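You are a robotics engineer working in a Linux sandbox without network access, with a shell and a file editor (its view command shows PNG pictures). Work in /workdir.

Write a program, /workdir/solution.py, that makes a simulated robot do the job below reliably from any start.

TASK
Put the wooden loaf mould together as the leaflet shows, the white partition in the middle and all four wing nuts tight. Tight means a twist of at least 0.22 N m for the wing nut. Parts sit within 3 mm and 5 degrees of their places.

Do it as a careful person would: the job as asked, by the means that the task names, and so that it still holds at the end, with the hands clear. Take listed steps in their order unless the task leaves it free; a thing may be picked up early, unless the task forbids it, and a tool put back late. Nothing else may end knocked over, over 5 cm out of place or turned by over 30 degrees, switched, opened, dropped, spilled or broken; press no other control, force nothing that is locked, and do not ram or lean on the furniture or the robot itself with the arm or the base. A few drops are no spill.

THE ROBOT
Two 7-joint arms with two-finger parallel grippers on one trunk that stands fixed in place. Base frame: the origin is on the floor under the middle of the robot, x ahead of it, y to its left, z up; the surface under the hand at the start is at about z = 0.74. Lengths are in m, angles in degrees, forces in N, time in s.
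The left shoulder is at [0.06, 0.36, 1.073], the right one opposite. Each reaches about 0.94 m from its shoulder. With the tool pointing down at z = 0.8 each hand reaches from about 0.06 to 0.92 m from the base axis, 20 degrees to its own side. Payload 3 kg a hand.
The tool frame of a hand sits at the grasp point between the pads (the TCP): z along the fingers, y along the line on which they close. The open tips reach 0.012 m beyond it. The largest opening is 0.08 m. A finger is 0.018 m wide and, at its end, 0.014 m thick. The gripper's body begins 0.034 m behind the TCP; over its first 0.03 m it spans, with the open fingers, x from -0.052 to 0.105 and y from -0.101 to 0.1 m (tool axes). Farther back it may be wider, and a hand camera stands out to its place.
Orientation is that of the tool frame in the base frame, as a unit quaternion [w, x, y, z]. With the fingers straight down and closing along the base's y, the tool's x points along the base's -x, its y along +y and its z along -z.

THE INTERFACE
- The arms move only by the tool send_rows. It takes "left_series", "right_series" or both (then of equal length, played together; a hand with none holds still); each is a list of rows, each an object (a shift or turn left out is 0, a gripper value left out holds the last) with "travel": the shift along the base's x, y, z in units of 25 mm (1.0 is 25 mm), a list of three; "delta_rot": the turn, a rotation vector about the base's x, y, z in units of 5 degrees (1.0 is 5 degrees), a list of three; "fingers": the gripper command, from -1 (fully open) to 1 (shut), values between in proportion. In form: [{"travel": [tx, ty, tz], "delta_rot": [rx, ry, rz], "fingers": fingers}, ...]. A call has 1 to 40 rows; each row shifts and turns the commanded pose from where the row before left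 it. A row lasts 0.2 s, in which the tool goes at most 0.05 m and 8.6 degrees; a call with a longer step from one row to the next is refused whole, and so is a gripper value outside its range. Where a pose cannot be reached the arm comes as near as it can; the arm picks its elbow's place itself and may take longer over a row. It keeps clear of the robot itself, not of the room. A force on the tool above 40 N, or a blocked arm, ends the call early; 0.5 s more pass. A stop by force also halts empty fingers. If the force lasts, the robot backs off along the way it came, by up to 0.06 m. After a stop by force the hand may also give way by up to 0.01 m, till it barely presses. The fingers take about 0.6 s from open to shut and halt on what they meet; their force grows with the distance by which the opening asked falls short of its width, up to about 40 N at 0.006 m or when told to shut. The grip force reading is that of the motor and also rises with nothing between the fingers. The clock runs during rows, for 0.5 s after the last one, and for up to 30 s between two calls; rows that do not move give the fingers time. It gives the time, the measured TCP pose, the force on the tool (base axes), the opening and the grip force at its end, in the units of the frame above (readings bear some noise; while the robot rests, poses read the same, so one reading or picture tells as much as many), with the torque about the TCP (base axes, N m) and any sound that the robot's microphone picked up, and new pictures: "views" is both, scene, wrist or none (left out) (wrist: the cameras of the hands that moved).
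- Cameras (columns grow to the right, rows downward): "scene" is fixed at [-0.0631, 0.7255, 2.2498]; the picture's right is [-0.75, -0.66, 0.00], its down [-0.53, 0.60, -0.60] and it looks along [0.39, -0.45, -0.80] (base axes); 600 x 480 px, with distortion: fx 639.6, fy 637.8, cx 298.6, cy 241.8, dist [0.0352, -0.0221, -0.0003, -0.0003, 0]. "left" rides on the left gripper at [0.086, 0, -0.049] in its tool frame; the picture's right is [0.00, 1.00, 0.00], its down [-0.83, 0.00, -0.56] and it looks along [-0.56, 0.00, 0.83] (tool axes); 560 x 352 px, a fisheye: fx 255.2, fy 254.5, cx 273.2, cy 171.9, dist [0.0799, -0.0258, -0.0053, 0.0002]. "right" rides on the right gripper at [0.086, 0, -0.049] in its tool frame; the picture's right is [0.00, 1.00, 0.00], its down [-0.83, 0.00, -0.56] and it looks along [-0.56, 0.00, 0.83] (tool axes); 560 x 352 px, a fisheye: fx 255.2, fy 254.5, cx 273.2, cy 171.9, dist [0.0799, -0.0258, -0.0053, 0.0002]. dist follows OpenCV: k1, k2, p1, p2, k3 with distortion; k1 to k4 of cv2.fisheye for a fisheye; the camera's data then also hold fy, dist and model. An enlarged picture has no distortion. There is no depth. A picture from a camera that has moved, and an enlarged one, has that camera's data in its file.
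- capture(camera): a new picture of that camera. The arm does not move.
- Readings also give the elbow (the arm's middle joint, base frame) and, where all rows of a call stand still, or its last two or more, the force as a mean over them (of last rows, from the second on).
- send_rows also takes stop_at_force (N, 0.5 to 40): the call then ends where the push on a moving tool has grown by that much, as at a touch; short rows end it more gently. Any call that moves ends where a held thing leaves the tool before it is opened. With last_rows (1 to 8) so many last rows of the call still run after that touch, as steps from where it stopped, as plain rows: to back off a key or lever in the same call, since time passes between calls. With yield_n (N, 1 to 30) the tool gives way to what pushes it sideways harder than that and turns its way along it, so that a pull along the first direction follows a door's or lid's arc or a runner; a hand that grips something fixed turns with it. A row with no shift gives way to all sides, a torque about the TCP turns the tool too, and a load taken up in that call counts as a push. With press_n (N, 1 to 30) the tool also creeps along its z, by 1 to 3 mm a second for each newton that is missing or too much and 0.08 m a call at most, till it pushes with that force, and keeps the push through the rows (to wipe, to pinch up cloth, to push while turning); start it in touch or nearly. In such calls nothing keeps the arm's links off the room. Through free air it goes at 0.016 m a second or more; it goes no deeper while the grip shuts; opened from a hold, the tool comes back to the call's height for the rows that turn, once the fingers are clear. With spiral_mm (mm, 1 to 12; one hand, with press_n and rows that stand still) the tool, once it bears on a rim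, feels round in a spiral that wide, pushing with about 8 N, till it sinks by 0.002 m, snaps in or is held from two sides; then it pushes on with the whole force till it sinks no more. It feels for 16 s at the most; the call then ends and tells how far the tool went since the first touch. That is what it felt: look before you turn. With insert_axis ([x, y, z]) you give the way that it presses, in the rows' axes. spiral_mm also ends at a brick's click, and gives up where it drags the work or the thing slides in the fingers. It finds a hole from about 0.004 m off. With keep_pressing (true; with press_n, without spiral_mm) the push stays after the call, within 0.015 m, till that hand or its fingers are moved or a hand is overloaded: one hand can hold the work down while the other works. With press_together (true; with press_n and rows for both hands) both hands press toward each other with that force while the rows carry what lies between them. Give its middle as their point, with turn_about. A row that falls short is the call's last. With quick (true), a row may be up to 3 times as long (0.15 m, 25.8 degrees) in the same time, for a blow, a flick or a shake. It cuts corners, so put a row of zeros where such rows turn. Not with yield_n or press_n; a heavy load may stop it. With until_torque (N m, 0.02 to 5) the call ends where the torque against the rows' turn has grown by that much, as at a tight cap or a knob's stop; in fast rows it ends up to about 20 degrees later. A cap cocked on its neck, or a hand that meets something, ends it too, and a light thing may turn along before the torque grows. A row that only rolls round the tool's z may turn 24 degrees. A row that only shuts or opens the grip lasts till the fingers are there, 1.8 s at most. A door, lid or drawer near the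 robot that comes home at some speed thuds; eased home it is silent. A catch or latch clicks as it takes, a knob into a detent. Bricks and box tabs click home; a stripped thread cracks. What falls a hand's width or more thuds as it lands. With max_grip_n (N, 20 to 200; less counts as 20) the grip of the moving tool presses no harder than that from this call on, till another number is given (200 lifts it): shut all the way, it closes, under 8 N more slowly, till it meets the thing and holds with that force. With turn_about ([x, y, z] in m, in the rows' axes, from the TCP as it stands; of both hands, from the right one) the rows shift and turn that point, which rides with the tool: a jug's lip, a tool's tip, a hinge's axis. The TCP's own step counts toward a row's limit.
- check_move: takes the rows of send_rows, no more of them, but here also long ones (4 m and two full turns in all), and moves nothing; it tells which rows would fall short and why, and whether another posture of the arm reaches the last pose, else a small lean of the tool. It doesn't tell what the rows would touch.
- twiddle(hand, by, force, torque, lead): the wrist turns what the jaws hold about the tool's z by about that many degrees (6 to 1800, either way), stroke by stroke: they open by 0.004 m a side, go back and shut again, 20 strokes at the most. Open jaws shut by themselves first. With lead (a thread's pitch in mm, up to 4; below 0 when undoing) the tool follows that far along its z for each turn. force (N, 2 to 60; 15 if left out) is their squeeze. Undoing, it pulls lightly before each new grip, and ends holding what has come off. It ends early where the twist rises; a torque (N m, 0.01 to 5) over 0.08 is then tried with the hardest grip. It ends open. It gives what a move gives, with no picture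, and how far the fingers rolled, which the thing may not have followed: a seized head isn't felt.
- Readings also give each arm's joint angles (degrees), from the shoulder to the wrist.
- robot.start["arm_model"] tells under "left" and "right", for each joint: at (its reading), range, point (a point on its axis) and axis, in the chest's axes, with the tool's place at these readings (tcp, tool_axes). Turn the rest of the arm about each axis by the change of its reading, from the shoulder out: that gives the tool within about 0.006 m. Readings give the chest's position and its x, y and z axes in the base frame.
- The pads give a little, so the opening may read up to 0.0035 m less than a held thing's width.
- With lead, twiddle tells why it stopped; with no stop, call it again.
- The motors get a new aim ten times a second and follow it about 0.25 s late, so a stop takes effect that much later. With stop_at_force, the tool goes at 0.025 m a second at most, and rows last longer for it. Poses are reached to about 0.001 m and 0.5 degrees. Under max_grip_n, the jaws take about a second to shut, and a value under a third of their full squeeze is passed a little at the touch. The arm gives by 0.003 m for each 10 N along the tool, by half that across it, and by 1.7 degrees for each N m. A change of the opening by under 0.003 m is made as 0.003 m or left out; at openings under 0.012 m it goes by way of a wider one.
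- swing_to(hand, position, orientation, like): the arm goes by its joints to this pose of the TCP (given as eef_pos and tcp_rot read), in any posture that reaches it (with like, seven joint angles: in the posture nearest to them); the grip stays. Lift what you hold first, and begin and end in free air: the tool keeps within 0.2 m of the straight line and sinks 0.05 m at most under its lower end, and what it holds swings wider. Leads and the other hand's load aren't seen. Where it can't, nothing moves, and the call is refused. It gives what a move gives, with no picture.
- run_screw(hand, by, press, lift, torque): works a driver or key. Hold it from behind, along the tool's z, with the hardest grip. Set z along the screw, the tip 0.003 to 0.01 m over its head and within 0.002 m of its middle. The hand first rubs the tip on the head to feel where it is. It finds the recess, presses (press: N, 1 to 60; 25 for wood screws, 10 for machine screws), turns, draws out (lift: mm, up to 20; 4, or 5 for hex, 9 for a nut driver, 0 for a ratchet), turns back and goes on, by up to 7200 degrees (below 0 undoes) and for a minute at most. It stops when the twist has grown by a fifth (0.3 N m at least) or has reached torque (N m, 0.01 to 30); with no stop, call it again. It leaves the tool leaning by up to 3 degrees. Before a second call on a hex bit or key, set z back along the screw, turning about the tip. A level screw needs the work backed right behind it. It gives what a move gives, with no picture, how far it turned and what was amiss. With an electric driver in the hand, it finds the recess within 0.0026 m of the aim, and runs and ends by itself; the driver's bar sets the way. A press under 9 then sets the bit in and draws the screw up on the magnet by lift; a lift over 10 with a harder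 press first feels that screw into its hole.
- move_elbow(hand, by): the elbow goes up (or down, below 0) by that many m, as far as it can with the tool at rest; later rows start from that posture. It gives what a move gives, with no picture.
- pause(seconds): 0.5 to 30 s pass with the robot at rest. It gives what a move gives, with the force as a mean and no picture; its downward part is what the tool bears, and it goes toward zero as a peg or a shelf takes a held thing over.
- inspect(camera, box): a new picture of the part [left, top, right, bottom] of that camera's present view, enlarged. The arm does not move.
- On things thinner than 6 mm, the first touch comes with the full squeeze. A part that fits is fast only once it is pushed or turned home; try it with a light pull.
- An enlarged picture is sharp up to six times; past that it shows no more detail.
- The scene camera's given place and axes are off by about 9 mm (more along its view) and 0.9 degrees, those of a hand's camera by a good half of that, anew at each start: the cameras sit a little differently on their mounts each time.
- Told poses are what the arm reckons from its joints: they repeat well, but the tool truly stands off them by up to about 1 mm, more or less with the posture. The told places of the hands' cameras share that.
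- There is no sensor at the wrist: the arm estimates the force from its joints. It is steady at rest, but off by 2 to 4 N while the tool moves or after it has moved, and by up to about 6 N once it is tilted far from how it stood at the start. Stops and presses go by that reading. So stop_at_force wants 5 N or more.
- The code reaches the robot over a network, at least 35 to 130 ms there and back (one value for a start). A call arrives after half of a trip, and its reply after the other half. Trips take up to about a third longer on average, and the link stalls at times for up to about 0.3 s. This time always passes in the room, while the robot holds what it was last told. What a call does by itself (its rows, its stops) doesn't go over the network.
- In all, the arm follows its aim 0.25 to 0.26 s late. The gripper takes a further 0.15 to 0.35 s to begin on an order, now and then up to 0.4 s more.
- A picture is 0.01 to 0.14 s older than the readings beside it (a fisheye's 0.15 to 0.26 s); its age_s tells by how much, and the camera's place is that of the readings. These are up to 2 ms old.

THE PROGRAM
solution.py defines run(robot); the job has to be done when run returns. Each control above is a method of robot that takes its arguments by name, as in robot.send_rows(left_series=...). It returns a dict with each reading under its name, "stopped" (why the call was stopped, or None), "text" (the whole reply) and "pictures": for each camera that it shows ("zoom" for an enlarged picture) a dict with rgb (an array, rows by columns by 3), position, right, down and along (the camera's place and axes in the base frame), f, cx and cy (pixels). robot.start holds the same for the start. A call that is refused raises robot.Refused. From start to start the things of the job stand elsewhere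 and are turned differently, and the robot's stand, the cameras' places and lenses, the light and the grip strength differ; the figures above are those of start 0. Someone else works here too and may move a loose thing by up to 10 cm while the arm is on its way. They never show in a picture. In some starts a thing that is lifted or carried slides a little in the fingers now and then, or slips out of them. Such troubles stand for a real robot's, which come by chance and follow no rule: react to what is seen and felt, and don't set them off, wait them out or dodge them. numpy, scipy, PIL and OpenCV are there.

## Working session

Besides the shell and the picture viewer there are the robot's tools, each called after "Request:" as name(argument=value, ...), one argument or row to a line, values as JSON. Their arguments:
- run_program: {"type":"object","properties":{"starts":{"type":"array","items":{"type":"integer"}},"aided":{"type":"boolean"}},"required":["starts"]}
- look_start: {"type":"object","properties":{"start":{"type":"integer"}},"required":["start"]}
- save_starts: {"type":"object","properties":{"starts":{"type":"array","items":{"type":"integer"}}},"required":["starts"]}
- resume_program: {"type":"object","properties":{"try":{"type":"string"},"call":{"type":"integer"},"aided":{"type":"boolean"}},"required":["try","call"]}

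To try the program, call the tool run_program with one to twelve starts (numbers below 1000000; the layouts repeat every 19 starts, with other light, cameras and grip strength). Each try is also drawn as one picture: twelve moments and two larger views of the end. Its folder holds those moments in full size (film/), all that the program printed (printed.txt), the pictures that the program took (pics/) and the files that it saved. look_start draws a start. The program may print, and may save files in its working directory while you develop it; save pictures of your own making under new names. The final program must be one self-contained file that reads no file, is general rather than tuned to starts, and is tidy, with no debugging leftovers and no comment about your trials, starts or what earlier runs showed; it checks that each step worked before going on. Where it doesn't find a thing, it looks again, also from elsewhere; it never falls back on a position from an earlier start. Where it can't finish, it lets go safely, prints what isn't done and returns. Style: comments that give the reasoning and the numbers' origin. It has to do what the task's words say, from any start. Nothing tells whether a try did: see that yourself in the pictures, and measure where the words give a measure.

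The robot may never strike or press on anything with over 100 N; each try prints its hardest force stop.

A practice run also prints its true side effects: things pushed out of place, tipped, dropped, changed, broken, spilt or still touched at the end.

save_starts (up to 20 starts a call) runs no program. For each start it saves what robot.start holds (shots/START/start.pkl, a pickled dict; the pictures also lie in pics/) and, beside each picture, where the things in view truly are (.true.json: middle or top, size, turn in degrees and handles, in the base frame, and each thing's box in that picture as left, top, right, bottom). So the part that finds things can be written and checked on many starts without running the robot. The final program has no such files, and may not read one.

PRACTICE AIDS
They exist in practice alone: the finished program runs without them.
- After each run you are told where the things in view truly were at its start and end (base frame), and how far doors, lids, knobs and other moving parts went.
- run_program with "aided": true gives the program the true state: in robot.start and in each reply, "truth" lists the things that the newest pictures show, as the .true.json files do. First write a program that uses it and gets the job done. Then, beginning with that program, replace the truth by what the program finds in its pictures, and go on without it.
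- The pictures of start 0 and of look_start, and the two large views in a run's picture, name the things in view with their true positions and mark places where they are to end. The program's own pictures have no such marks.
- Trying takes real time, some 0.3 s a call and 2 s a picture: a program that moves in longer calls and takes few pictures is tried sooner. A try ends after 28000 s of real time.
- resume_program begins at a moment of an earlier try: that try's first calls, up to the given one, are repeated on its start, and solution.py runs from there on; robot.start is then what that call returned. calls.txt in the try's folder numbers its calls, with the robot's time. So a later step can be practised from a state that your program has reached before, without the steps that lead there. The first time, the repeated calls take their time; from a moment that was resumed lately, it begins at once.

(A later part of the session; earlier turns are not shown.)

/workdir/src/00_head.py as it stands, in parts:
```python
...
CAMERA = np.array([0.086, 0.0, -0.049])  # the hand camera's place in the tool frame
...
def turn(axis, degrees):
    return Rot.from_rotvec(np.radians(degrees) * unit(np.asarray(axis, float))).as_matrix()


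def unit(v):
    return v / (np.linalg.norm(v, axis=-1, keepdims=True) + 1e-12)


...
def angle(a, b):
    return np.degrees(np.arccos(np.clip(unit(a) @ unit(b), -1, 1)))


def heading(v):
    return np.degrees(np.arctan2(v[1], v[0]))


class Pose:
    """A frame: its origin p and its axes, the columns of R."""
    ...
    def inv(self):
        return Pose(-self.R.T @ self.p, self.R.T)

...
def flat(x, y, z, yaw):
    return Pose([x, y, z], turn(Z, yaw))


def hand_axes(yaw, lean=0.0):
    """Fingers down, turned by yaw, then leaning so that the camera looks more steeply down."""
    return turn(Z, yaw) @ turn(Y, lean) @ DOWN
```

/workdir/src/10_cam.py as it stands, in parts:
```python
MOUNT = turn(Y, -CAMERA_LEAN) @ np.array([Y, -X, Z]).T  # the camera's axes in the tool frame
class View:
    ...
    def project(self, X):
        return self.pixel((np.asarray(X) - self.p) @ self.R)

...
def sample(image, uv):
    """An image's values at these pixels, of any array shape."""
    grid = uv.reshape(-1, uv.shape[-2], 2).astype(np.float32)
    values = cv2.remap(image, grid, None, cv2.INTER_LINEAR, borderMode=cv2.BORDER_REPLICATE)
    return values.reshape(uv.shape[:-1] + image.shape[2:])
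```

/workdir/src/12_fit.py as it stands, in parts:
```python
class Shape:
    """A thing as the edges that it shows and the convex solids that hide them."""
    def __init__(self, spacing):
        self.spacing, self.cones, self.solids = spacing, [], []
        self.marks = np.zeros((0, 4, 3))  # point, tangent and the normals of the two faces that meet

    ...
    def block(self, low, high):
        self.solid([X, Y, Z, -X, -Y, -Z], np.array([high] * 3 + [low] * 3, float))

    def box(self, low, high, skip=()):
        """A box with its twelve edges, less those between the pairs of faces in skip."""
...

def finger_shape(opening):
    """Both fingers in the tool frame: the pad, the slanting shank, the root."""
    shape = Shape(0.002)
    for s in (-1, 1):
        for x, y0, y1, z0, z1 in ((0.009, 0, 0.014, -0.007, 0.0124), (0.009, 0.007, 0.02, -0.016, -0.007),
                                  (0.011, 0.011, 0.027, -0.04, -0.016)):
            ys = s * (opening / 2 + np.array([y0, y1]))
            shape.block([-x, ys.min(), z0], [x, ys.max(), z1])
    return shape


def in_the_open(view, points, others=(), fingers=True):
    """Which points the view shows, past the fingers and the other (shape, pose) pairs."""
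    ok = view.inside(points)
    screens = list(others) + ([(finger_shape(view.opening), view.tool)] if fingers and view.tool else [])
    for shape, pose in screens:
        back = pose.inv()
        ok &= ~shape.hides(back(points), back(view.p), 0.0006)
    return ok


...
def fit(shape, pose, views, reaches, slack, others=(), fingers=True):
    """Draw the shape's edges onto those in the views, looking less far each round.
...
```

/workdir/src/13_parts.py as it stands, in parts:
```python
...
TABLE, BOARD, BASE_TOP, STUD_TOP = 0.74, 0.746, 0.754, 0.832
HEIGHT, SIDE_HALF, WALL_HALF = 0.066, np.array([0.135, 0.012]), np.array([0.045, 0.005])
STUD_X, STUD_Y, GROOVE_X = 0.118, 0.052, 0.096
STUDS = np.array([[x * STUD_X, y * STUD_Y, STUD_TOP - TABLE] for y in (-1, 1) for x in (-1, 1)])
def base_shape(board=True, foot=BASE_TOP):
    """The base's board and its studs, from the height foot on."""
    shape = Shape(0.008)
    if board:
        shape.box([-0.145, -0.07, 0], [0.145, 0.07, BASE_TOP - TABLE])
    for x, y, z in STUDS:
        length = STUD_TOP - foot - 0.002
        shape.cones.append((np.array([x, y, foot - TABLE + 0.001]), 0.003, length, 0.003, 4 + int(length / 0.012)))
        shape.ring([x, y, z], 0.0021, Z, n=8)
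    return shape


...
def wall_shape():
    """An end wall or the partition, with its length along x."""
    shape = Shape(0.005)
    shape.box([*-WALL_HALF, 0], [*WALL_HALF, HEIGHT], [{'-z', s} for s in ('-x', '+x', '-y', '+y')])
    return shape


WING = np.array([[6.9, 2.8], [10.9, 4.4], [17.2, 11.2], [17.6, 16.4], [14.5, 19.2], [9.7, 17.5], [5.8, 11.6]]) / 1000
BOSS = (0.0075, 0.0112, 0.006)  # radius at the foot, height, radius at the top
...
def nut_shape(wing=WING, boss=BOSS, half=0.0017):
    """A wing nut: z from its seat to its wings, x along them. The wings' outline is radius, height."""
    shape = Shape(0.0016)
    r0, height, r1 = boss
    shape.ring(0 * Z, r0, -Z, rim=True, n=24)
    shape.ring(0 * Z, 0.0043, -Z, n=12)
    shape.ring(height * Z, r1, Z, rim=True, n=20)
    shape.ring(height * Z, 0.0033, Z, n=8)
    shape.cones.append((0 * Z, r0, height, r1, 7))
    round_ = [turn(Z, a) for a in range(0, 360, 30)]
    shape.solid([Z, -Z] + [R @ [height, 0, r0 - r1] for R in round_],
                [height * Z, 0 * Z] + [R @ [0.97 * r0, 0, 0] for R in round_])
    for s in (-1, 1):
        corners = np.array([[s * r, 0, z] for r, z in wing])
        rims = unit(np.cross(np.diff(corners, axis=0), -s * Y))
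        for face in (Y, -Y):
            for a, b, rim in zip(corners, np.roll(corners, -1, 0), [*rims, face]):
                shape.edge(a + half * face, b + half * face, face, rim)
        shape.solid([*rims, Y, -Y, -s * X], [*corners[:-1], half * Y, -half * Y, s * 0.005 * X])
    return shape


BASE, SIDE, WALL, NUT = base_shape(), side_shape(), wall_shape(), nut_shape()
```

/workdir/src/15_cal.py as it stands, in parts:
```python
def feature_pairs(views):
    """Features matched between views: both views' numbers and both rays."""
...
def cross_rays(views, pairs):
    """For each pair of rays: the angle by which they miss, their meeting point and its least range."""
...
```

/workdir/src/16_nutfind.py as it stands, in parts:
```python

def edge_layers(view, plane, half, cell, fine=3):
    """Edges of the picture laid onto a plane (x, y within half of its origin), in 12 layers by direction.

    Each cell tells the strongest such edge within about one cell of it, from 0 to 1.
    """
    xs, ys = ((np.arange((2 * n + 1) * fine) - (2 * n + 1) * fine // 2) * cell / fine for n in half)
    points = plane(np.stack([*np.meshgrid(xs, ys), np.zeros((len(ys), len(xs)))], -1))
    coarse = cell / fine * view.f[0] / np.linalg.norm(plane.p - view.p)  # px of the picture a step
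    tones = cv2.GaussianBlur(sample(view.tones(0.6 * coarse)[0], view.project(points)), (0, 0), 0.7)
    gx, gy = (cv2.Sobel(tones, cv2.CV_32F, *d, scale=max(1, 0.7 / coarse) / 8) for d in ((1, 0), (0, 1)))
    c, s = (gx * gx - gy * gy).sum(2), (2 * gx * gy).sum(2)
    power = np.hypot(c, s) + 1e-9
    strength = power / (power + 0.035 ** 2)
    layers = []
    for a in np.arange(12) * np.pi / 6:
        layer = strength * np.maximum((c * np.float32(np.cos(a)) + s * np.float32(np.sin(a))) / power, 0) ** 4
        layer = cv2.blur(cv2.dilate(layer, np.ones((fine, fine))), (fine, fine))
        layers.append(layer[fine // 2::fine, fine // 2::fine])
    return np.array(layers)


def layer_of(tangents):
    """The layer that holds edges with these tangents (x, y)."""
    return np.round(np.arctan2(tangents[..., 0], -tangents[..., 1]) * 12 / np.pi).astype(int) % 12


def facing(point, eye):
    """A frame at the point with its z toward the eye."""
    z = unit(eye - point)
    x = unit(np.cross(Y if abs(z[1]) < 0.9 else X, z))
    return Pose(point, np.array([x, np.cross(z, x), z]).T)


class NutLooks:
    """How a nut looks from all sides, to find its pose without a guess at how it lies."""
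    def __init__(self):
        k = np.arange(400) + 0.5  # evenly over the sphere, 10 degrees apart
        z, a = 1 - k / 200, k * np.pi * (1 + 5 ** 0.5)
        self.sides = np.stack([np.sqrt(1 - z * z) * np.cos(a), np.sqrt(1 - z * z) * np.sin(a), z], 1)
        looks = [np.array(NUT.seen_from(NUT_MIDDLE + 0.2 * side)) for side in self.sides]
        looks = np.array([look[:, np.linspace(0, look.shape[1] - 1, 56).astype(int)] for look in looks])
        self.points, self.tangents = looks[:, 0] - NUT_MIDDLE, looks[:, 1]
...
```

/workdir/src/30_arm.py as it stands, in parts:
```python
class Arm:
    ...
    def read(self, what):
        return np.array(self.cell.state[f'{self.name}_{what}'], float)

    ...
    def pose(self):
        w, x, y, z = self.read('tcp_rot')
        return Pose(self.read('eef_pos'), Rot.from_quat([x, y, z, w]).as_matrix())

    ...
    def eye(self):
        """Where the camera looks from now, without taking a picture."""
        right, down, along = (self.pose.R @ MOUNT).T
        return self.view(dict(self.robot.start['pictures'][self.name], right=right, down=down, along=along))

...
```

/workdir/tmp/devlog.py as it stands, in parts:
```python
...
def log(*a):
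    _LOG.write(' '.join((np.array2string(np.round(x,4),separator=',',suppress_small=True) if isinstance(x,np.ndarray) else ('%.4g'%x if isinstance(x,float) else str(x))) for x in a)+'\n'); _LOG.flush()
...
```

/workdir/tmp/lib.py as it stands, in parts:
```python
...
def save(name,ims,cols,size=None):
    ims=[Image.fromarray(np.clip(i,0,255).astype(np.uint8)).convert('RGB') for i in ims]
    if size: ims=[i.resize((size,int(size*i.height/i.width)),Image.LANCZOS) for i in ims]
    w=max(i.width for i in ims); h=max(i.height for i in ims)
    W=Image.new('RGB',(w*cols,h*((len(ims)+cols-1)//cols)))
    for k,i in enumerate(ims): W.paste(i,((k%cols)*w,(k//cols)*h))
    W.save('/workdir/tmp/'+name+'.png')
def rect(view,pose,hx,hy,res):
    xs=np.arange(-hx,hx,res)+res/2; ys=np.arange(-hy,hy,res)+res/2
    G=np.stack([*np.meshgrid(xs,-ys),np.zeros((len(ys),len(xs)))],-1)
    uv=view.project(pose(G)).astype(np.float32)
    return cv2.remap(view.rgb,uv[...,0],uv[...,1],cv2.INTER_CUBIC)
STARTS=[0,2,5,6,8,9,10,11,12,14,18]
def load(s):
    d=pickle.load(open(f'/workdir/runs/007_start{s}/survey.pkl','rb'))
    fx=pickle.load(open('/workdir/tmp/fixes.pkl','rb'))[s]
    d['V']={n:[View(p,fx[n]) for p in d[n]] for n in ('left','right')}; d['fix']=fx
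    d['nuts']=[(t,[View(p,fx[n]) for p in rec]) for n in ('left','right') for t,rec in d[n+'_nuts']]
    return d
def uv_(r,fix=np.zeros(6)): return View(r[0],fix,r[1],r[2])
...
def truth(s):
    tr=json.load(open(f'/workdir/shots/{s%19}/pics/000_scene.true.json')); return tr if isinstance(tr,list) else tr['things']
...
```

View /workdir/tmp/a.png

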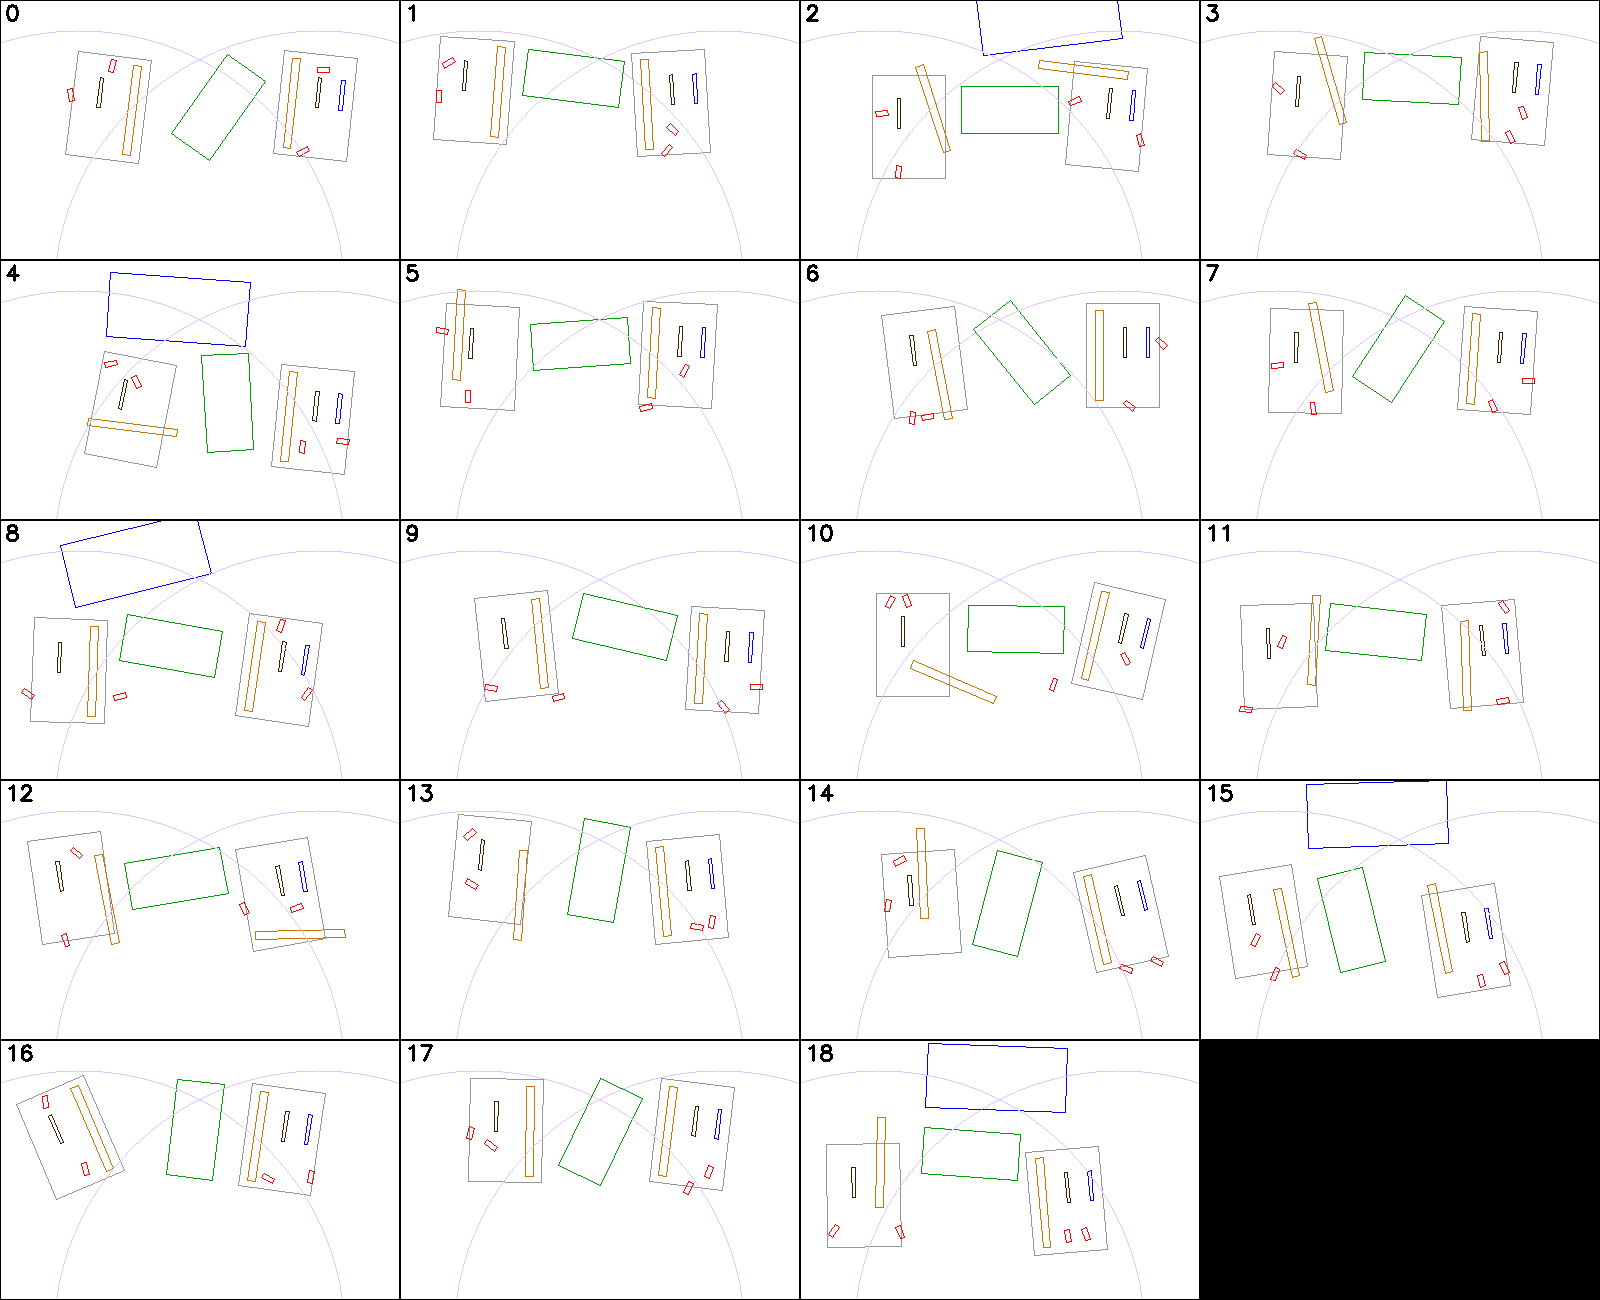

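```bash
cd /workdir; cat > src/17_find.py <<'E'
class EdgeMap:
    """The edges that the views agree on at one height; those of other heights smear out."""
    def __init__(self, views, height, middle, half, cell=0.003):
        n = (np.array(half) / cell).astype(int)
        self.cell, self.corner = cell, np.array(middle[:2]) - n * cell
        self.places = np.stack([*np.meshgrid(*(np.arange(2 * k + 1) * cell + c for k, c in zip(n, self.corner))),
                                np.full(2 * n[::-1] + 1, height)], -1)
        total, count = 0, 0.7  # a cell that only one view sees counts for less
        for view in views:
            points = self.places[::3, ::3]
            steep = unit(view.p - points)[..., 2] > 0.45
            seen = in_the_open(view, points.reshape(-1, 3)).reshape(steep.shape) & steep
            seen = cv2.resize(np.float32(seen), self.places.shape[1::-1])
            total = total + seen * edge_layers(view, Pose([*middle[:2], height]), n, cell, near=view.p[2] - height)
            count = count + seen
        self.layers = np.float32(total / count)

    def rectangles(self, half, count, yaws=None):
        """The best places of a rectangle with these half sizes, as (x, y, yaw, score)."""
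        marks = []
        for i, along in enumerate((X, Y)):
            for t in np.linspace(-1, 1, 2 * int(half[i] / 0.012) + 5)[1:-1]:
                marks += [(t * half[i] * along + s * half[1 - i] * (X + Y - along), along) for s in (-1, 1)]
        points, tangents = np.array(marks).transpose(1, 0, 2)
        pad, (h, w) = int(np.hypot(*half) / self.cell) + 2, self.layers.shape[1:]
        layers = 255 * np.clip(self.layers - 0.5 * self.layers.mean(0), 0, 1)  # clutter counts less
        layers = np.pad(layers.astype(np.uint8), ((0, 0), (pad, pad), (pad, pad)))
        best, turned = np.zeros((h, w), np.uint16), np.zeros((h, w))
        for yaw in np.arange(0, 180, np.degrees(self.cell / half[0])) if yaws is None else yaws:
            R, score = turn(Z, yaw), np.zeros((h, w), np.uint16)
            for (i, j, _), k in zip(np.round(points @ R.T / self.cell).astype(int) + pad, layer_of(tangents @ R.T)):
                score += layers[k, j:j + h, i:i + w]
            turned[score > best] = yaw
            best = np.maximum(best, score)
        return [(*self.places[at][:2], turned[at], best[at] / 255 / len(points)) for at in peaks(best, 5, count)]


def peaks(image, radius, count):
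    """The highest cells that top all others within the radius."""
    image = np.float32(image) + np.linspace(0, 1e-3, image.size, dtype=np.float32).reshape(image.shape)
    rows, columns = np.nonzero(image == cv2.dilate(image, np.ones((2 * radius + 1,) * 2, np.uint8)))
    order = np.argsort(-image[rows, columns])[:count]
    return list(zip(rows[order], columns[order]))
E
python3 - <<'E'
import re
p='/workdir/src/16_nutfind.py'; s=open(p).read()
s=s.replace("def edge_layers(view, plane, half, cell, fine=3):","def edge_layers(view, plane, half, cell, near=None, fine=3):")
s=s.replace("coarse = cell / fine * view.f[0] / np.linalg.norm(plane.p - view.p)  # px","coarse = cell / fine * view.f[0] / (near or np.linalg.norm(plane.p - view.p))  # px")
open(p,'w').write(s)
E
cat > tmp/t26.py <<'E'
exec(open('/workdir/tmp/lib.py').read())
def surveys():
    for s in STARTS:
        d=load(s); yield s,d['V']['left']+d['V']['right']
    for s in (17,16,7,3):
        d=pickle.load(open(f'/workdir/runs/011_start{s}/e2.pkl','rb'))
        yield s,[uv_(r,d[n]['fix']) for n in ('left','right') for r in d[n]['survey']]
if __name__=='__main__':
  ims=[]
  for s,V in surveys():
    t0=time.time(); tr=truth(s)
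    M={z:EdgeMap(V,z,(0.58,0),(0.33,0.6)) for z in (0.811,0.754,0.746)}
    t1=time.time(); print('start',s,round(t1-t0,1))
    def near(r,names):
        t=min([t for t in tr if any(n in t['name'] for n in names) and 'leaf' not in t['name']],key=lambda t:np.hypot(t['centre'][0]-r[0],t['centre'][1]-r[1]))
        d=np.hypot(t['centre'][0]-r[0],t['centre'][1]-r[1]); return ('%.2f*'%r[3]) if d<0.008 else ('%.2f'%r[3])
    for z,half,names,k in ((0.811,SIDE_HALF,['side'],5),(0.811,WALL_HALF,['wall','partition'],12),(0.754,(0.145,0.07),['studded'],4),(0.746,(0.155,0.11),['parts board'],5)):
        print('  ',names[0],[near(r,names) for r in M[z].rectangles(half,k)])
    print('  ',round(time.time()-t1,1))
    if s in (0,5): ims+= [np.rot90(M[z].layers.max(0)*255,1)[:, ::-1] for z in M]
  save('a',ims,3)
E
python3 tmp/t26.py
```

```text
start 0 7.8
   side ['0.50*', '0.42*', '0.34', '0.33', '0.30']
   wall ['0.60*', '0.55*', '0.55*', '0.35', '0.35', '0.35', '0.34', '0.34', '0.33', '0.33', '0.32', '0.32']
   studded ['0.57*', '0.29', '0.27', '0.26']
   parts board ['0.42*', '0.41*', '0.39', '0.39', '0.34']
   0.5
start 2 7.8
   side ['0.50*', '0.46*', '0.33', '0.32', '0.30']
   wall ['0.62*', '0.61*', '0.57*', '0.38', '0.37', '0.35', '0.34', '0.34', '0.34', '0.33', '0.32', '0.32']
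   studded ['0.58*', '0.42', '0.29', '0.28']
   parts board ['0.40*', '0.39', '0.39*', '0.37', '0.37']
   0.5
start 5 7.3
   side ['0.46*', '0.45*', '0.37', '0.36', '0.34']
   wall ['0.62*', '0.58*', '0.44', '0.43*', '0.35', '0.35', '0.34', '0.34', '0.33', '0.32', '0.31', '0.30']
   studded ['0.53*', '0.39', '0.31', '0.29']
   parts board ['0.45*', '0.43*', '0.38', '0.35', '0.35']
   0.5
start 6 7.4
   side ['0.54*', '0.44*', '0.40', '0.31', '0.30']
   wall ['0.61*', '0.56*', '0.55*', '0.38', '0.38', '0.37', '0.37', '0.36', '0.36', '0.36', '0.35', '0.34']
   studded ['0.54*', '0.29', '0.29', '0.29']
   parts board ['0.43*', '0.42*', '0.40', '0.38', '0.37']
   0.4
start 8 7.1
   side ['0.49*', '0.48*', '0.34', '0.34', '0.33']
   wall ['0.60*', '0.57*', '0.57*', '0.38', '0.38', '0.37', '0.36', '0.36', '0.34', '0.34', '0.34', '0.34']
   studded ['0.58*', '0.39', '0.30', '0.29']
   parts board ['0.46*', '0.42*', '0.35', '0.34', '0.34']
   0.4
start 9 7.2
   side ['0.48*', '0.44*', '0.37', '0.32', '0.30']
   wall ['0.60*', '0.55*', '0.52*', '0.35', '0.34', '0.34', '0.34', '0.34', '0.33', '0.33', '0.32', '0.32']
   studded ['0.55*', '0.30', '0.28', '0.27']
   parts board ['0.39', '0.38*', '0.37*', '0.36', '0.35']
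   0.4
start 10 7.0
   side ['0.52*', '0.42*', '0.33', '0.29', '0.27']
   wall ['0.62*', '0.59*', '0.58*', '0.38', '0.38', '0.37', '0.37', '0.36', '0.35', '0.33', '0.33', '0.32']
   studded ['0.61*', '0.43', '0.31', '0.31']
   parts board ['0.45*', '0.45*', '0.38', '0.37', '0.36']
   0.4
start 11 6.9
   side ['0.55*', '0.52*', '0.44', '0.36', '0.36']
   wall ['0.64*', '0.62*', '0.58*', '0.41', '0.40', '0.40', '0.39', '0.39', '0.39', '0.37', '0.35', '0.35']
   studded ['0.58*', '0.40', '0.34', '0.30']
   parts board ['0.43*', '0.41*', '0.37', '0.35', '0.34']
   0.4
start 12 6.7
   side ['0.51*', '0.46*', '0.37', '0.32', '0.28']
   wall ['0.62*', '0.59*', '0.52*', '0.35', '0.35', '0.34', '0.34', '0.33', '0.33', '0.33', '0.33', '0.33']
   studded ['0.53*', '0.39', '0.37', '0.32']
   parts board ['0.39*', '0.36*', '0.33', '0.32', '0.32']
   0.4
start 14 7.1
   side ['0.51*', '0.49*', '0.33', '0.32', '0.32']
   wall ['0.62*', '0.61*', '0.57*', '0.39', '0.33', '0.33', '0.33', '0.32', '0.32', '0.32', '0.30', '0.30']
   studded ['0.59*', '0.27', '0.26', '0.26']
   parts board ['0.44*', '0.41*', '0.33', '0.33', '0.32']
   0.4
start 18 6.9
   side ['0.50*', '0.47*', '0.37', '0.31', '0.30']
   wall ['0.60*', '0.60*', '0.55*', '0.40', '0.37', '0.37', '0.34', '0.33', '0.31', '0.31', '0.31', '0.31']
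   studded ['0.55*', '0.36', '0.32', '0.31']
   parts board ['0.42*', '0.40*', '0.35', '0.34', '0.31']
   0.4
start 17 8.6
   side ['0.50*', '0.48*', '0.37', '0.35', '0.34']
   wall ['0.59*', '0.57*', '0.54*', '0.38', '0.38', '0.38', '0.36', '0.36', '0.35', '0.35', '0.35', '0.34']
   studded ['0.58*', '0.28', '0.27', '0.27']
   parts board ['0.47*', '0.44*', '0.38', '0.38', '0.36']
   0.4
start 16 8.3
   side ['0.46*', '0.41*', '0.34', '0.30', '0.23']
   wall ['0.59*', '0.52*', '0.49*', '0.36', '0.33', '0.33', '0.33', '0.32', '0.32', '0.31', '0.31', '0.30']
   studded ['0.53*', '0.38', '0.34', '0.31']
   parts board ['0.39', '0.39*', '0.37*', '0.36', '0.33']
   0.4
start 7 8.4
   side ['0.49*', '0.45*', '0.39', '0.37', '0.31']
   wall ['0.64*', '0.60*', '0.58*', '0.38', '0.35', '0.35', '0.34', '0.33', '0.32', '0.32', '0.32', '0.29']
   studded ['0.58*', '0.29', '0.28', '0.28']
   parts board ['0.45*', '0.43*', '0.40', '0.39', '0.37']
   0.4
start 3 8.6
   side ['0.54*', '0.52*', '0.34', '0.31', '0.29']
   wall ['0.62*', '0.62*', '0.58*', '0.41', '0.39', '0.39', '0.38', '0.38', '0.37', '0.37', '0.36', '0.35']
   studded ['0.60*', '0.43', '0.42', '0.28']
   parts board ['0.44*', '0.42*', '0.41', '0.41', '0.41']
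   0.4
```

```bash
cd /workdir; cat > tmp/t27.py <<'E'
exec(open('/workdir/tmp/lib.py').read())
ims=[]
for s in (17,3):
    d=pickle.load(open(f'/workdir/runs/011_start{s}/e2.pkl','rb'))
    for n in ('left','right'):
        V=[uv_(r,d[n]['fix']) for r in d[n]['survey']]
        t=[t for t in truth(s) if t['name'].startswith(n)][0]; P=flat(*t['centre'][:2],0.758,t['yaw']+90)
        best=sorted(V,key=lambda v:angle(v.p-P.p,Z))[:2]
        for v in best:
            im=rect(v,P,0.17,0.125,0.0009)
            for x in np.arange(-0.15,0.151,0.05):
                for y in np.arange(-0.1,0.101,0.05): cv2.circle(im,(int((x+0.17)/0.0009),int((0.125-y)/0.0009)),1,(0,255,0),-1)
            ims.append(im)
save('a',ims,4)
E
python3 tmp/t27.py
```

```text
(no output)
```

View /workdir/tmp/a.png

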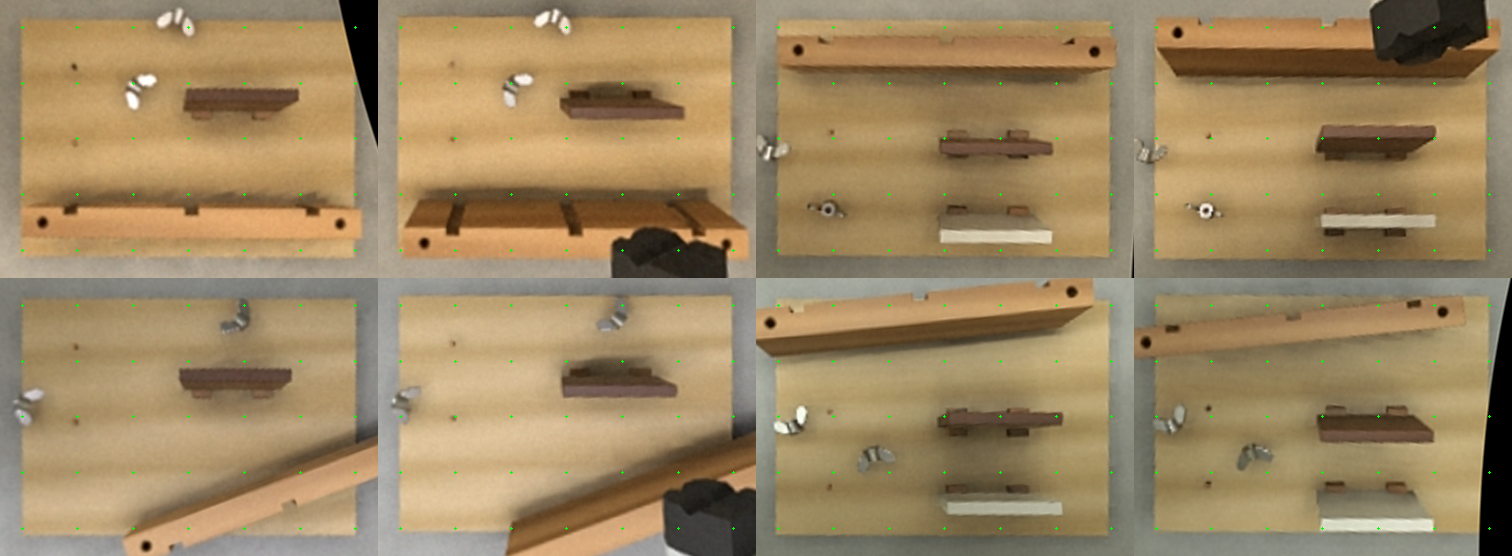

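```bash
cd /workdir; cat > src/11_boxes.py <<'E'
class Boxes:
    """A body as boxes, each given by its low and high corner, to keep things clear of each other."""
    def __init__(self, *corners):
        corners = np.reshape(np.array(corners, float), (-1, 2, 3))
        self.middle, self.half = corners.mean(1), np.abs(corners[:, 1] - corners[:, 0]) / 2
        self.axes = np.tile(np.eye(3), (len(corners), 1, 1))  # as rows

    def at(self, pose):
        moved = Boxes()
        moved.middle, moved.half, moved.axes = pose(self.middle), self.half, self.axes @ pose.R.T
        return moved

    def __add__(self, other):
        both = Boxes()
        both.middle, both.half, both.axes = (np.concatenate([getattr(self, name), getattr(other, name)])
                                             for name in ('middle', 'half', 'axes'))
        return both

    def gap(self, other, far=0.03):
        """The least gap to another body, up to far and below 0 if they overlap: by separating axes."""
        spans = [np.einsum('nij,ni->nj', np.abs(body.axes), body.half) for body in (self, other)]
        apart = other.middle - self.middle[:, None]
        i, j = np.nonzero((np.abs(apart) - spans[0][:, None] - spans[1]).max(2) < far)
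        a, b = self.axes[i], other.axes[j]
        ways = np.concatenate([a, b, unit(np.cross(a[:, :, None], b[:, None]).reshape(-1, 9, 3) + 1e-9)], 1)
        reach = sum(np.abs(ways @ axes.transpose(0, 2, 1)) @ half[..., None]
                    for axes, half in ((a, self.half[i]), (b, other.half[j])))
        return float((np.abs(ways @ apart[i, j][..., None]) - reach).max(1).min(initial=far))


def rod(a, b, radius):
    """A box round the line from a to b."""
    return Boxes([(-radius,) * 3, (radius, radius, np.linalg.norm(b - a) + radius)]).at(facing(a, b))


def finger_corners(opening):
    """Both fingers in the tool frame: the pad, the slanting shank, the root."""
    return [np.sort([[-x, s * (opening / 2 + y0), z0], [x, s * (opening / 2 + y1), z1]], 0) for s in (-1, 1)
            for x, y0, y1, z0, z1 in ((0.009, 0, 0.014, -0.007, 0.0124), (0.009, 0.007, 0.02, -0.016, -0.007),
                                      (0.011, 0.011, 0.027, -0.04, -0.016))]


# The gripper's body, rounded toward the fingers, the wrist's last link and the camera.
HAND = (Boxes([(-0.04, -0.101, -0.045), (0.04, 0.101, -0.034)], [(-0.052, -0.101, -0.13), (0.052, 0.101, -0.045)],
              [(-0.05, -0.05, -0.3), (0.05, 0.05, -0.13)])
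        + Boxes([(-0.03, -0.011, -0.06), (0.03, 0.03, 0.002)]).at(Pose(CAMERA, MOUNT)))
E
python3 - <<'E'
p='/workdir/src/12_fit.py'; s=open(p).read()
a=s.index('def finger_shape'); b=s.index('def in_the_open')
s=s[:a]+'''def finger_shape(opening):
    shape = Shape(0.002)
    for low, high in finger_corners(opening):
        shape.block(low, high)
    return shape


'''+s[b:]
s=s.replace('''    def __init__(self, spacing):
        self.spacing, self.cones, self.solids = spacing, [], []
''','''    def __init__(self, spacing, *corners):
        self.spacing, self.cones, self.solids = spacing, [], []
        self.body = Boxes(*corners)
''')
open(p,'w').write(s)
p='/workdir/src/16_nutfind.py'; s=open(p).read()
a=s.index('def facing'); b=s.index('class NutLooks')
fac=s[a:b]; s=s[:a]+s[b:]; open(p,'w').write(s)
p='/workdir/src/00_head.py'; s=open(p).read()
s=s.replace('def hand_axes',fac+'def hand_axes'); open(p,'w').write(s)
p='/workdir/src/13_parts.py'; s=open(p).read()
s=s.replace('''    shape = Shape(0.008)
    if board:
        shape.box([-0.145, -0.07, 0], [0.145, 0.07, BASE_TOP - TABLE])
''','''    plank = [*-BASE_HALF, 0], [*BASE_HALF, BASE_TOP - TABLE]
    shape = Shape(0.008, plank, *[(top * [1, 1, 0] - 0.003 * (X + Y), top + 0.003 * (X + Y)) for top in STUDS])
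    if board:
        shape.box(*plank)
''')
s=s.replace("STUD_X, STUD_Y, GROOVE_X =","BASE_HALF, BOARD_HALF = np.array([0.145, 0.07]), np.array([0.155, 0.11])\nSTUD_X, STUD_Y, GROOVE_X =")
s=s.replace('''    shape = Shape(0.008)
    (x, y), top''','''    shape = Shape(0.008, [(*-SIDE_HALF, 0), (*SIDE_HALF, HEIGHT)])
    (x, y), top''')
s=s.replace("shape = Shape(0.005)\n","shape = Shape(0.005, [(*-WALL_HALF, 0), (*WALL_HALF, HEIGHT)])\n")
s=s.replace("    shape = Shape(0.0016)\n","""    shape = Shape(0.0016, [(-0.007, -0.007, 0), (0.007, 0.007, 0.0112)], [(-0.0176, -0.0017, 0.009), (0.0176, 0.0017, 0.019)],
                  [(-0.012, -0.0017, 0.004), (0.012, 0.0017, 0.009)])
""")
s=s.replace('''WING = np''','''def board_shape(slots, pegs, plank=True):
    """A parts board: four cleats round each slot for a wall, and pegs for nuts; both given by their y."""
    top = BOARD - TABLE
    cleats = [np.sort([[x - 0.009, y + s * 0.0055, top], [x + 0.009, y + s * 0.0125, top + 0.012]], 0)
              for y in slots for x in (0.012, 0.068) for s in (-1, 1)]
    pins = [((-0.108, y - 0.003, top), (-0.102, y + 0.003, top + 0.009)) for y in pegs]
    shape = Shape(0.008 if plank else 0.005, [(*-BOARD_HALF, 0), (*BOARD_HALF, top)], *cleats, *pins)
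    for corners in cleats:
        shape.box(*corners, [{'-z', s} for s in ('-x', '+x', '-y', '+y')])
    for y in pegs:
        shape.cones.append((np.array([-0.105, y, top]), 0.0025, 0.008, 0.0025, 3))
    if plank:
        shape.box([*-BOARD_HALF, 0], [*BOARD_HALF, top], [{'-z', s} for s in ('-x', '+x', '-y', '+y')])
    return shape


WING = np''')
s+='''BOARDS = [board_shape([0.03], [0.065, -0.005]), board_shape([-0.005, -0.075], [0.005, -0.065])]
'''
open(p,'w').write(s)
E
cat > src/18_things.py <<'E'
class Thing:
    """Something on the table, as last seen."""
    def __init__(self, name, shape, pose, support=1.0):
        self.name, self.shape, self.pose, self.support = name, shape, pose, support

    @property
    def body(self):
        return self.shape.body.at(self.pose)


def screens(things, but=None):
    return [(thing.shape, thing.pose) for thing in things if thing is not but and thing.shape is not NUT]


def upright_things(shapes, half, edges, foot, views, count, others, tries=6):
    """The count best matches of these shapes, standing at about the height foot, that are clear of the others."""
    found = []
    for x, y, yaw, _ in edges.rectangles(half, tries):
        slack = np.array([0.01, 0.01, 0.004, 1, 1, 4])
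        fits = [(fit(shape, flat(x, y, foot, yaw + flip), views, (0.006, 0.003, 0.0015), slack, screens(others)), shape)
                for shape in shapes for flip in ((0,) if shape in (BASE, WALL) else (0, 180))]
        (pose, support, _), shape = max(fits, key=lambda f: f[0][1])
        found.append(Thing('', shape, pose, support))
    chosen = []
    for thing in sorted(found, key=lambda t: -t.support):
        if thing.support > 0.35 and all(thing.body.gap(other.body) > -0.004 for other in chosen + others):
            chosen.append(thing)
    return chosen[:count]


def brightness(wall, views, others):
    """The median grey value of a wall's faces and top."""
    marks = [((x, s * WALL_HALF[1], z), s * Y) for x in (-0.03, 0, 0.03) for z in (0.03, 0.05) for s in (-1, 1)]
    points, normals = np.array(marks + [((x, 0, HEIGHT), Z) for x in (-0.03, 0, 0.03)]).transpose(1, 0, 2)
    points, normals, greys = wall.pose(points), normals @ wall.pose.R.T, []
    for view in views:
        seen = in_the_open(view, points, screens(others, wall)) & ((unit(view.p - points) * normals).sum(1) > 0.3)
        greys += list(sample(view.rgb, view.project(points))[seen].mean(1))
    return np.median(greys)


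def find_leaflet(points):
    """The leaflet as a slab through the points that stand higher than any part, or None."""
    high = points[(points[:, 2] > 0.77) & (np.abs(points[:, 1]) < 0.5) & (points[:, 0] < 1.15)]
    top = high[high[:, 2] > 0.85]
    if len(top) < 8:
        return None
    best = np.zeros(len(high), bool)
    for a, b, c in top[np.random.default_rng(0).integers(len(top), size=(300, 3))]:
        near = np.abs((high - a) @ unit(np.cross(b - a, c - a) + 1e-9)) < 0.004
        best = max(best, near, key=np.sum)
    sheet = high[best]
    normal = np.linalg.svd(sheet - sheet.mean(0), full_matrices=False)[2][2]
    normal *= np.sign(normal[2])
    across = unit(np.cross(Z, normal))
    frame = Pose(sheet.mean(0), np.array([across, np.cross(normal, across), normal]).T)
    wide = np.sort(frame.inv()(sheet)[:, 0])
    low, high = (np.array([TABLE, 1.01]) - frame.p[2]) / frame.R[2, 1]
    # The sheet is 0.42 m wide, so it can't reach farther than that from either end of its print.
    left, right = min(wide[-2] - 0.42, wide[1]), max(wide[1] + 0.42, wide[-2])
    return Thing('leaflet', Shape(1, [(left, low, -0.1), (right, high, 0.003)]), frame)
E
cat > tmp/t28.py <<'E'
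__name__='x'
exec(open('/workdir/tmp/t26.py').read())
for s,V in surveys():
    t0=time.time(); tr=truth(s)
    M={z:EdgeMap(V,z,(0.58,0),(0.33,0.6)) for z in (0.811,0.754,0.746)}
    t1=time.time()
    sides=upright_things([SIDE],SIDE_HALF,M[0.811],0.745,V,2,[])
    base=upright_things([BASE],BASE_HALF,M[0.754],TABLE,V,1,sides,3)
    walls=upright_things([WALL],WALL_HALF,M[0.811],0.745,V,4,sides+base,8)
    boards=upright_things(BOARDS,BOARD_HALF,M[0.746],TABLE,V,3,sides+base+walls,8)
    print('start',s,round(time.time()-t1,1))
    for L,names in ((sides,['side']),(base,['studded']),(walls,['wall','partition']),(boards,['parts board'])):
        o=[]
        for th in L:
            t=min([t for t in tr if any(n in t['name'] for n in names) and 'leaf' not in t['name']],key=lambda t:np.linalg.norm(t['centre'][:2]-th.pose.p[:2]))
            e=(th.pose.p-[*t['centre'][:2],t['foot_top_z'][0]])*1000
            o.append('%s %.2f e=%s yaw %.0f/%.0f'%(t['name'][:5],th.support,e.round().astype(int),heading(th.pose.R[:,0]),t['yaw'])+(' g%.0f'%brightness(th,V,sides+walls) if L is walls else '')+(' k%d'%BOARDS.index(th.shape) if L is boards else ''))
        print('   ',' | '.join(o))
    P=[]
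    for half in (V[:len(V)//2],V[len(V)//2:]):
        miss,pts,near=cross_rays(half,feature_pairs(half)); P.append(pts[(np.abs(miss)<0.002)&(near>0.12)&(near<0.9)])
    P=np.concatenate(P); lf=find_leaflet(P); b=lf.body
    log('    leaflet',b.middle[0],b.half[0],b.axes[0][2],[ (t['centre'],t['yaw']) for t in tr if 'leaf' in t['name']],'gap',min(b.gap(t.body,0.2) for t in base+boards+sides))
E
python3 tmp/t28.py
```

```text
start 0 4.3
    groov 0.64 e=[-1  1  0] yaw -6/-6 | groov 0.57 e=[-2 -1  0] yaw -7/-7
    studd 0.56 e=[-1  0  2] yaw 145/-35
    end w 0.63 e=[-2  0 -1] yaw 173/-97 g53 | loaf  0.62 e=[ 0  2 -1] yaw 173/-96 g125 | end w 0.61 e=[ 0  1 -1] yaw 174/-96 g50
    left  0.60 e=[-1 -1  0] yaw -7/-97 k0 | right 0.59 e=[0 1 0] yaw -6/-96 k1
    leaflet [ 0.9457,-0.0603, 0.8512] [0.223 ,0.155 ,0.0515] [-0.8707,-0.027 , 0.4911] [] gap 0.03294
start 2 4.1
    groov 0.64 e=[-1  0 -1] yaw 83/83 | groov 0.60 e=[ 1 -2  0] yaw -162/-162
    studd 0.57 e=[1 0 2] yaw 90/-90
    loaf  0.61 e=[0 1 0] yaw 175/-95 g125 | end w 0.58 e=[ 0 -1  0] yaw 175/-95 g54 | end w 0.58 e=[ 0 -2 -1] yaw 0/-90 g53
    right 0.62 e=[ 2  1 -1] yaw -5/-95 k1 | left  0.57 e=[ 2 -2  0] yaw 0/-90 k0
    leaflet [ 0.9231,-0.1397, 0.8507] [0.2232,0.156 ,0.0515] [-0.8597,-0.1006, 0.5008] [([0.905, -0.148, 0.873], -83.0)] gap 0.03065
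start 5 4.2
    groov 0.64 e=[-1  0 -1] yaw 177/177 | groov 0.56 e=[-2  0 -1] yaw -4/-3
    studd 0.56 e=[-1  1  2] yaw 94/-86
    end w 0.60 e=[-2  1 -1] yaw 177/-93 g50 | end w 0.58 e=[-2  2 -1] yaw 177/-93 g46 | loaf  0.57 e=[-2  1 -1] yaw 177/-93 g127
    left  0.63 e=[-1  0 -1] yaw -3/-93 k0 | right 0.55 e=[-1  1  0] yaw -4/-93 k1
    leaflet [0.9798,0.0953,0.852 ] [0.2304,0.1534,0.0515] [-0.8795,-0.0371, 0.4745] [] gap 0.04129
start 6 4.2
    groov 0.63 e=[ 0  1 -1] yaw -0/0 | groov 0.59 e=[ 1  2 -1] yaw -169/-169
    studd 0.58 e=[1 2 1] yaw 39/-141
    end w 0.60 e=[ 1  2 -2] yaw 7/-83 g51 | end w 0.59 e=[-2  1  0] yaw 0/-90 g55 | loaf  0.59 e=[ 0  1 -1] yaw -0/-90 g148 | end w 0.39 e=[-85  94   0] yaw 0/-90 g69
    left  0.61 e=[ 1  2 -1] yaw 7/-83 k0 | right 0.59 e=[ 0  1 -1] yaw -0/-90 k1
    leaflet [0.9688,0.0174,0.8543] [0.225 ,0.1492,0.0515] [-0.9034, 0.0501, 0.426 ] [] gap 0.0253
start 8 4.2
    groov 0.67 e=[ 1  0 -1] yaw -8/-8 | groov 0.60 e=[0 0 0] yaw -2/-2
    studd 0.62 e=[0 0 2] yaw 80/80
    end w 0.68 e=[ 0  1 -1] yaw 172/-98 g44 | loaf  0.64 e=[ 1 -1 -1] yaw 172/-98 g135 | end w 0.62 e=[-1  0  0] yaw -1/-92 g50
    left  0.62 e=[0 0 0] yaw -2/-92 k0 | right 0.60 e=[ 1  0 -2] yaw -8/-98 k1
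    leaflet [0.8496,0.1953,0.8511] [0.2188,0.1552,0.0515] [-0.8462,-0.2022, 0.493 ] [([0.832, 0.192, 0.873], -76.0)] gap 0.0294
start 9 4.1
    groov 0.58 e=[ 0  2 -1] yaw -3/-3 | groov 0.55 e=[ 0  1 -1] yaw 5/6
    studd 0.56 e=[0 2 2] yaw 77/-103
    end w 0.58 e=[-1  1 -3] yaw 6/-84 g56 | end w 0.54 e=[-1  2 -2] yaw 176/-93 g65 | loaf  0.51 e=[ 0  1 -1] yaw 177/-93 g149
    left  0.55 e=[0 1 0] yaw 6/-84 k0 | right 0.51 e=[ 0  2 -1] yaw -3/-93 k1
    leaflet [ 0.8951,-0.0951, 0.8514] [0.2234,0.1544,0.0515] [-0.8694,-0.0911, 0.4857] [] gap 0.0295
start 10 4.2
    groov 0.64 e=[ 0  0 -1] yaw -13/-13 | groov 0.62 e=[1 2 3] yaw -113/-113
    studd 0.61 e=[ 0 -1  0] yaw 89/89
    end w 0.64 e=[ 0  0 -1] yaw -0/-90 g52 | loaf  0.63 e=[ 0  0 -1] yaw 167/-103 g121 | end w 0.61 e=[ 0  0 -1] yaw 167/-103 g46
    left  0.62 e=[ 1  0 -2] yaw -0/-90 k0 | right 0.58 e=[ 1  0 -2] yaw -13/-103 k1
    leaflet [ 0.9457,-0.1437, 0.8505] [0.22  ,0.1563,0.0515] [-0.8635, 0.0073, 0.5044] [] gap 0.05894
start 11 4.2
    groov 0.63 e=[ 0 -1 -1] yaw -178/-178 | groov 0.62 e=[ 0  0 -1] yaw -3/-3
    studd 0.61 e=[-1 -1  1] yaw 84/-96
    end w 0.64 e=[-1 -1 -1] yaw 2/-88 g55 | loaf  0.60 e=[0 0 0] yaw 5/-85 g144 | end w 0.60 e=[0 0 0] yaw 5/-85 g57 | end w 0.41 e=[ 1 35 -4] yaw 3/-85 g43
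    left  0.60 e=[-1 -1 -1] yaw 2/-88 k0 | right 0.57 e=[-1 -1 -2] yaw 5/-85 k1
    leaflet [0.8941,0.0384,0.8509] [0.2227,0.1556,0.0515] [-0.8609, 0.1091, 0.497 ] [] gap 0.04951
start 12 4.1
    groov 0.57 e=[1 0 0] yaw -89/-89 | groov 0.56 e=[1 1 0] yaw 11/11
    studd 0.54 e=[1 1 2] yaw 100/-80
    loaf  0.60 e=[0 1 0] yaw 10/-80 g121 | end w 0.60 e=[ 0  0 -1] yaw 11/-80 g50 | end w 0.57 e=[0 1 1] yaw 9/-82 g48
    right 0.56 e=[ 0  0 -1] yaw 10/-80 k1 | left  0.56 e=[1 0 1] yaw 8/-82 k0 | right 0.36 e=[-70 -95  -4] yaw 180/-80 k0
    leaflet [0.9655,0.0713,0.8506] [0.2139,0.1562,0.0515] [-0.8528, 0.1394, 0.5034] [] gap 0.06627
start 14 4.3
    groov 0.61 e=[ 1  0 -1] yaw 3/3 | groov 0.57 e=[1 0 0] yaw 13/13
    studd 0.54 e=[2 0 1] yaw 165/165
    end w 0.66 e=[ 1 -1 -3] yaw 4/-86 g50 | end w 0.60 e=[1 0 0] yaw 13/-77 g39 | loaf  0.60 e=[0 0 0] yaw 13/-77 g118 | end w 0.37 e=[-10  59  -5] yaw 13/-77 g76
    left  0.61 e=[ 2  0 -1] yaw 4/-86 k0
    leaflet [ 0.9253,-0.0575, 0.8512] [0.2177,0.1549,0.0515] [-0.8713, 0.0241, 0.4902] [] gap 0.06424
start 18 4.3
    groov 0.59 e=[0 1 0] yaw 179/179 | groov 0.59 e=[ 0  2 -1] yaw 4/5
    studd 0.59 e=[1 1 2] yaw 86/86
    loaf  0.62 e=[0 1 0] yaw 4/-85 g173 | end w 0.62 e=[0 1 0] yaw 5/-85 g57 | end w 0.54 e=[ 0  2 -1] yaw 2/-89 g61 | end w 0.35 e=[ -5 -62  -1] yaw -0/-89 g88
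    left  0.60 e=[ 1  1 -1] yaw 1/-89 k0 | right 0.56 e=[-1  1 -1] yaw 5/-85 k1
    leaflet [0.8538,0.0104,0.8509] [0.2187,0.1555,0.0515] [-0.8675, 0.0355, 0.4962] [([0.835, 0.009, 0.873], -92.0)] gap 0.05249
start 17 5.6
    groov 0.72 e=[-1  0 -2] yaw -7/-7 | groov 0.67 e=[ 0  1 -3] yaw -1/-1
    studd 0.67 e=[0 0 0] yaw 154/-26
    end w 0.68 e=[-2  1 -2] yaw 172/-97 g55 | loaf  0.66 e=[-1  0 -2] yaw 173/-97 g137 | end w 0.65 e=[-1  0 -2] yaw 179/-91 g53 | end w 0.36 e=[   0 -119   -3] yaw 178/-91 g90
    right 0.68 e=[ 0  0 -2] yaw -7/-97 k1 | left  0.68 e=[ 0  1 -2] yaw -1/-91 k0
    leaflet [0.9944,0.0894,0.8508] [0.2157,0.1557,0.0515] [-0.8652, 0.0556, 0.4983] [] gap 0.03063
start 16 5.7
    groov 0.64 e=[ 0  0 -2] yaw -8/-8 | groov 0.61 e=[ 1  0 -2] yaw 23/23
    studd 0.61 e=[ 0 -1  0] yaw 173/173
    loaf  0.61 e=[ 0 -2 -1] yaw 172/-98 g156 | end w 0.59 e=[ 0 -1 -2] yaw 171/-98 g59 | end w 0.53 e=[-1  0 -2] yaw 24/-67 g57
    left  0.67 e=[ 0  0 -1] yaw 23/-67 k0 | right 0.62 e=[ 0 -1 -1] yaw -8/-98 k1
    leaflet [0.9908,0.0951,0.8511] [0.2234,0.1552,0.0515] [-0.8679,-0.0558, 0.4936] [] gap 0.03872
start 7 5.7
    groov 0.65 e=[ 0  0 -1] yaw -4/-4 | groov 0.63 e=[ 1 -1 -1] yaw -169/-169
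    studd 0.60 e=[1 0 1] yaw 147/-33
    loaf  0.62 e=[ 0  0 -1] yaw 176/-94 g134 | end w 0.61 e=[ 0  0 -3] yaw -1/-91 g54 | end w 0.60 e=[ 0  1 -1] yaw 176/-94 g56
    left  0.68 e=[ 1  0 -1] yaw -1/-91 k0 | right 0.63 e=[ 0  0 -1] yaw -4/-94 k1
    leaflet [0.9888,0.0565,0.8507] [0.2183,0.156 ,0.0515] [-0.8646,-0.0428, 0.5007] [] gap 0.02581
start 3 5.7
    groov 0.75 e=[ 0  0 -1] yaw -164/-164 | groov 0.73 e=[-1  0 -2] yaw 1/1
    studd 0.67 e=[0 1 1] yaw 87/-93
    loaf  0.68 e=[-1  0 -2] yaw 174/-95 g134 | end w 0.68 e=[-1  1 -1] yaw 176/-94 g53 | end w 0.67 e=[-2  0 -2] yaw 174/-95 g52
    right 0.71 e=[ 0  0 -2] yaw -5/-95 k1 | left  0.71 e=[ 0  1 -1] yaw -4/-94 k0
    leaflet [ 1.0265,-0.0315, 0.8508] [0.2194,0.1557,0.0515] [-0.8523,-0.1582, 0.4985] [] gap 0.07629
```

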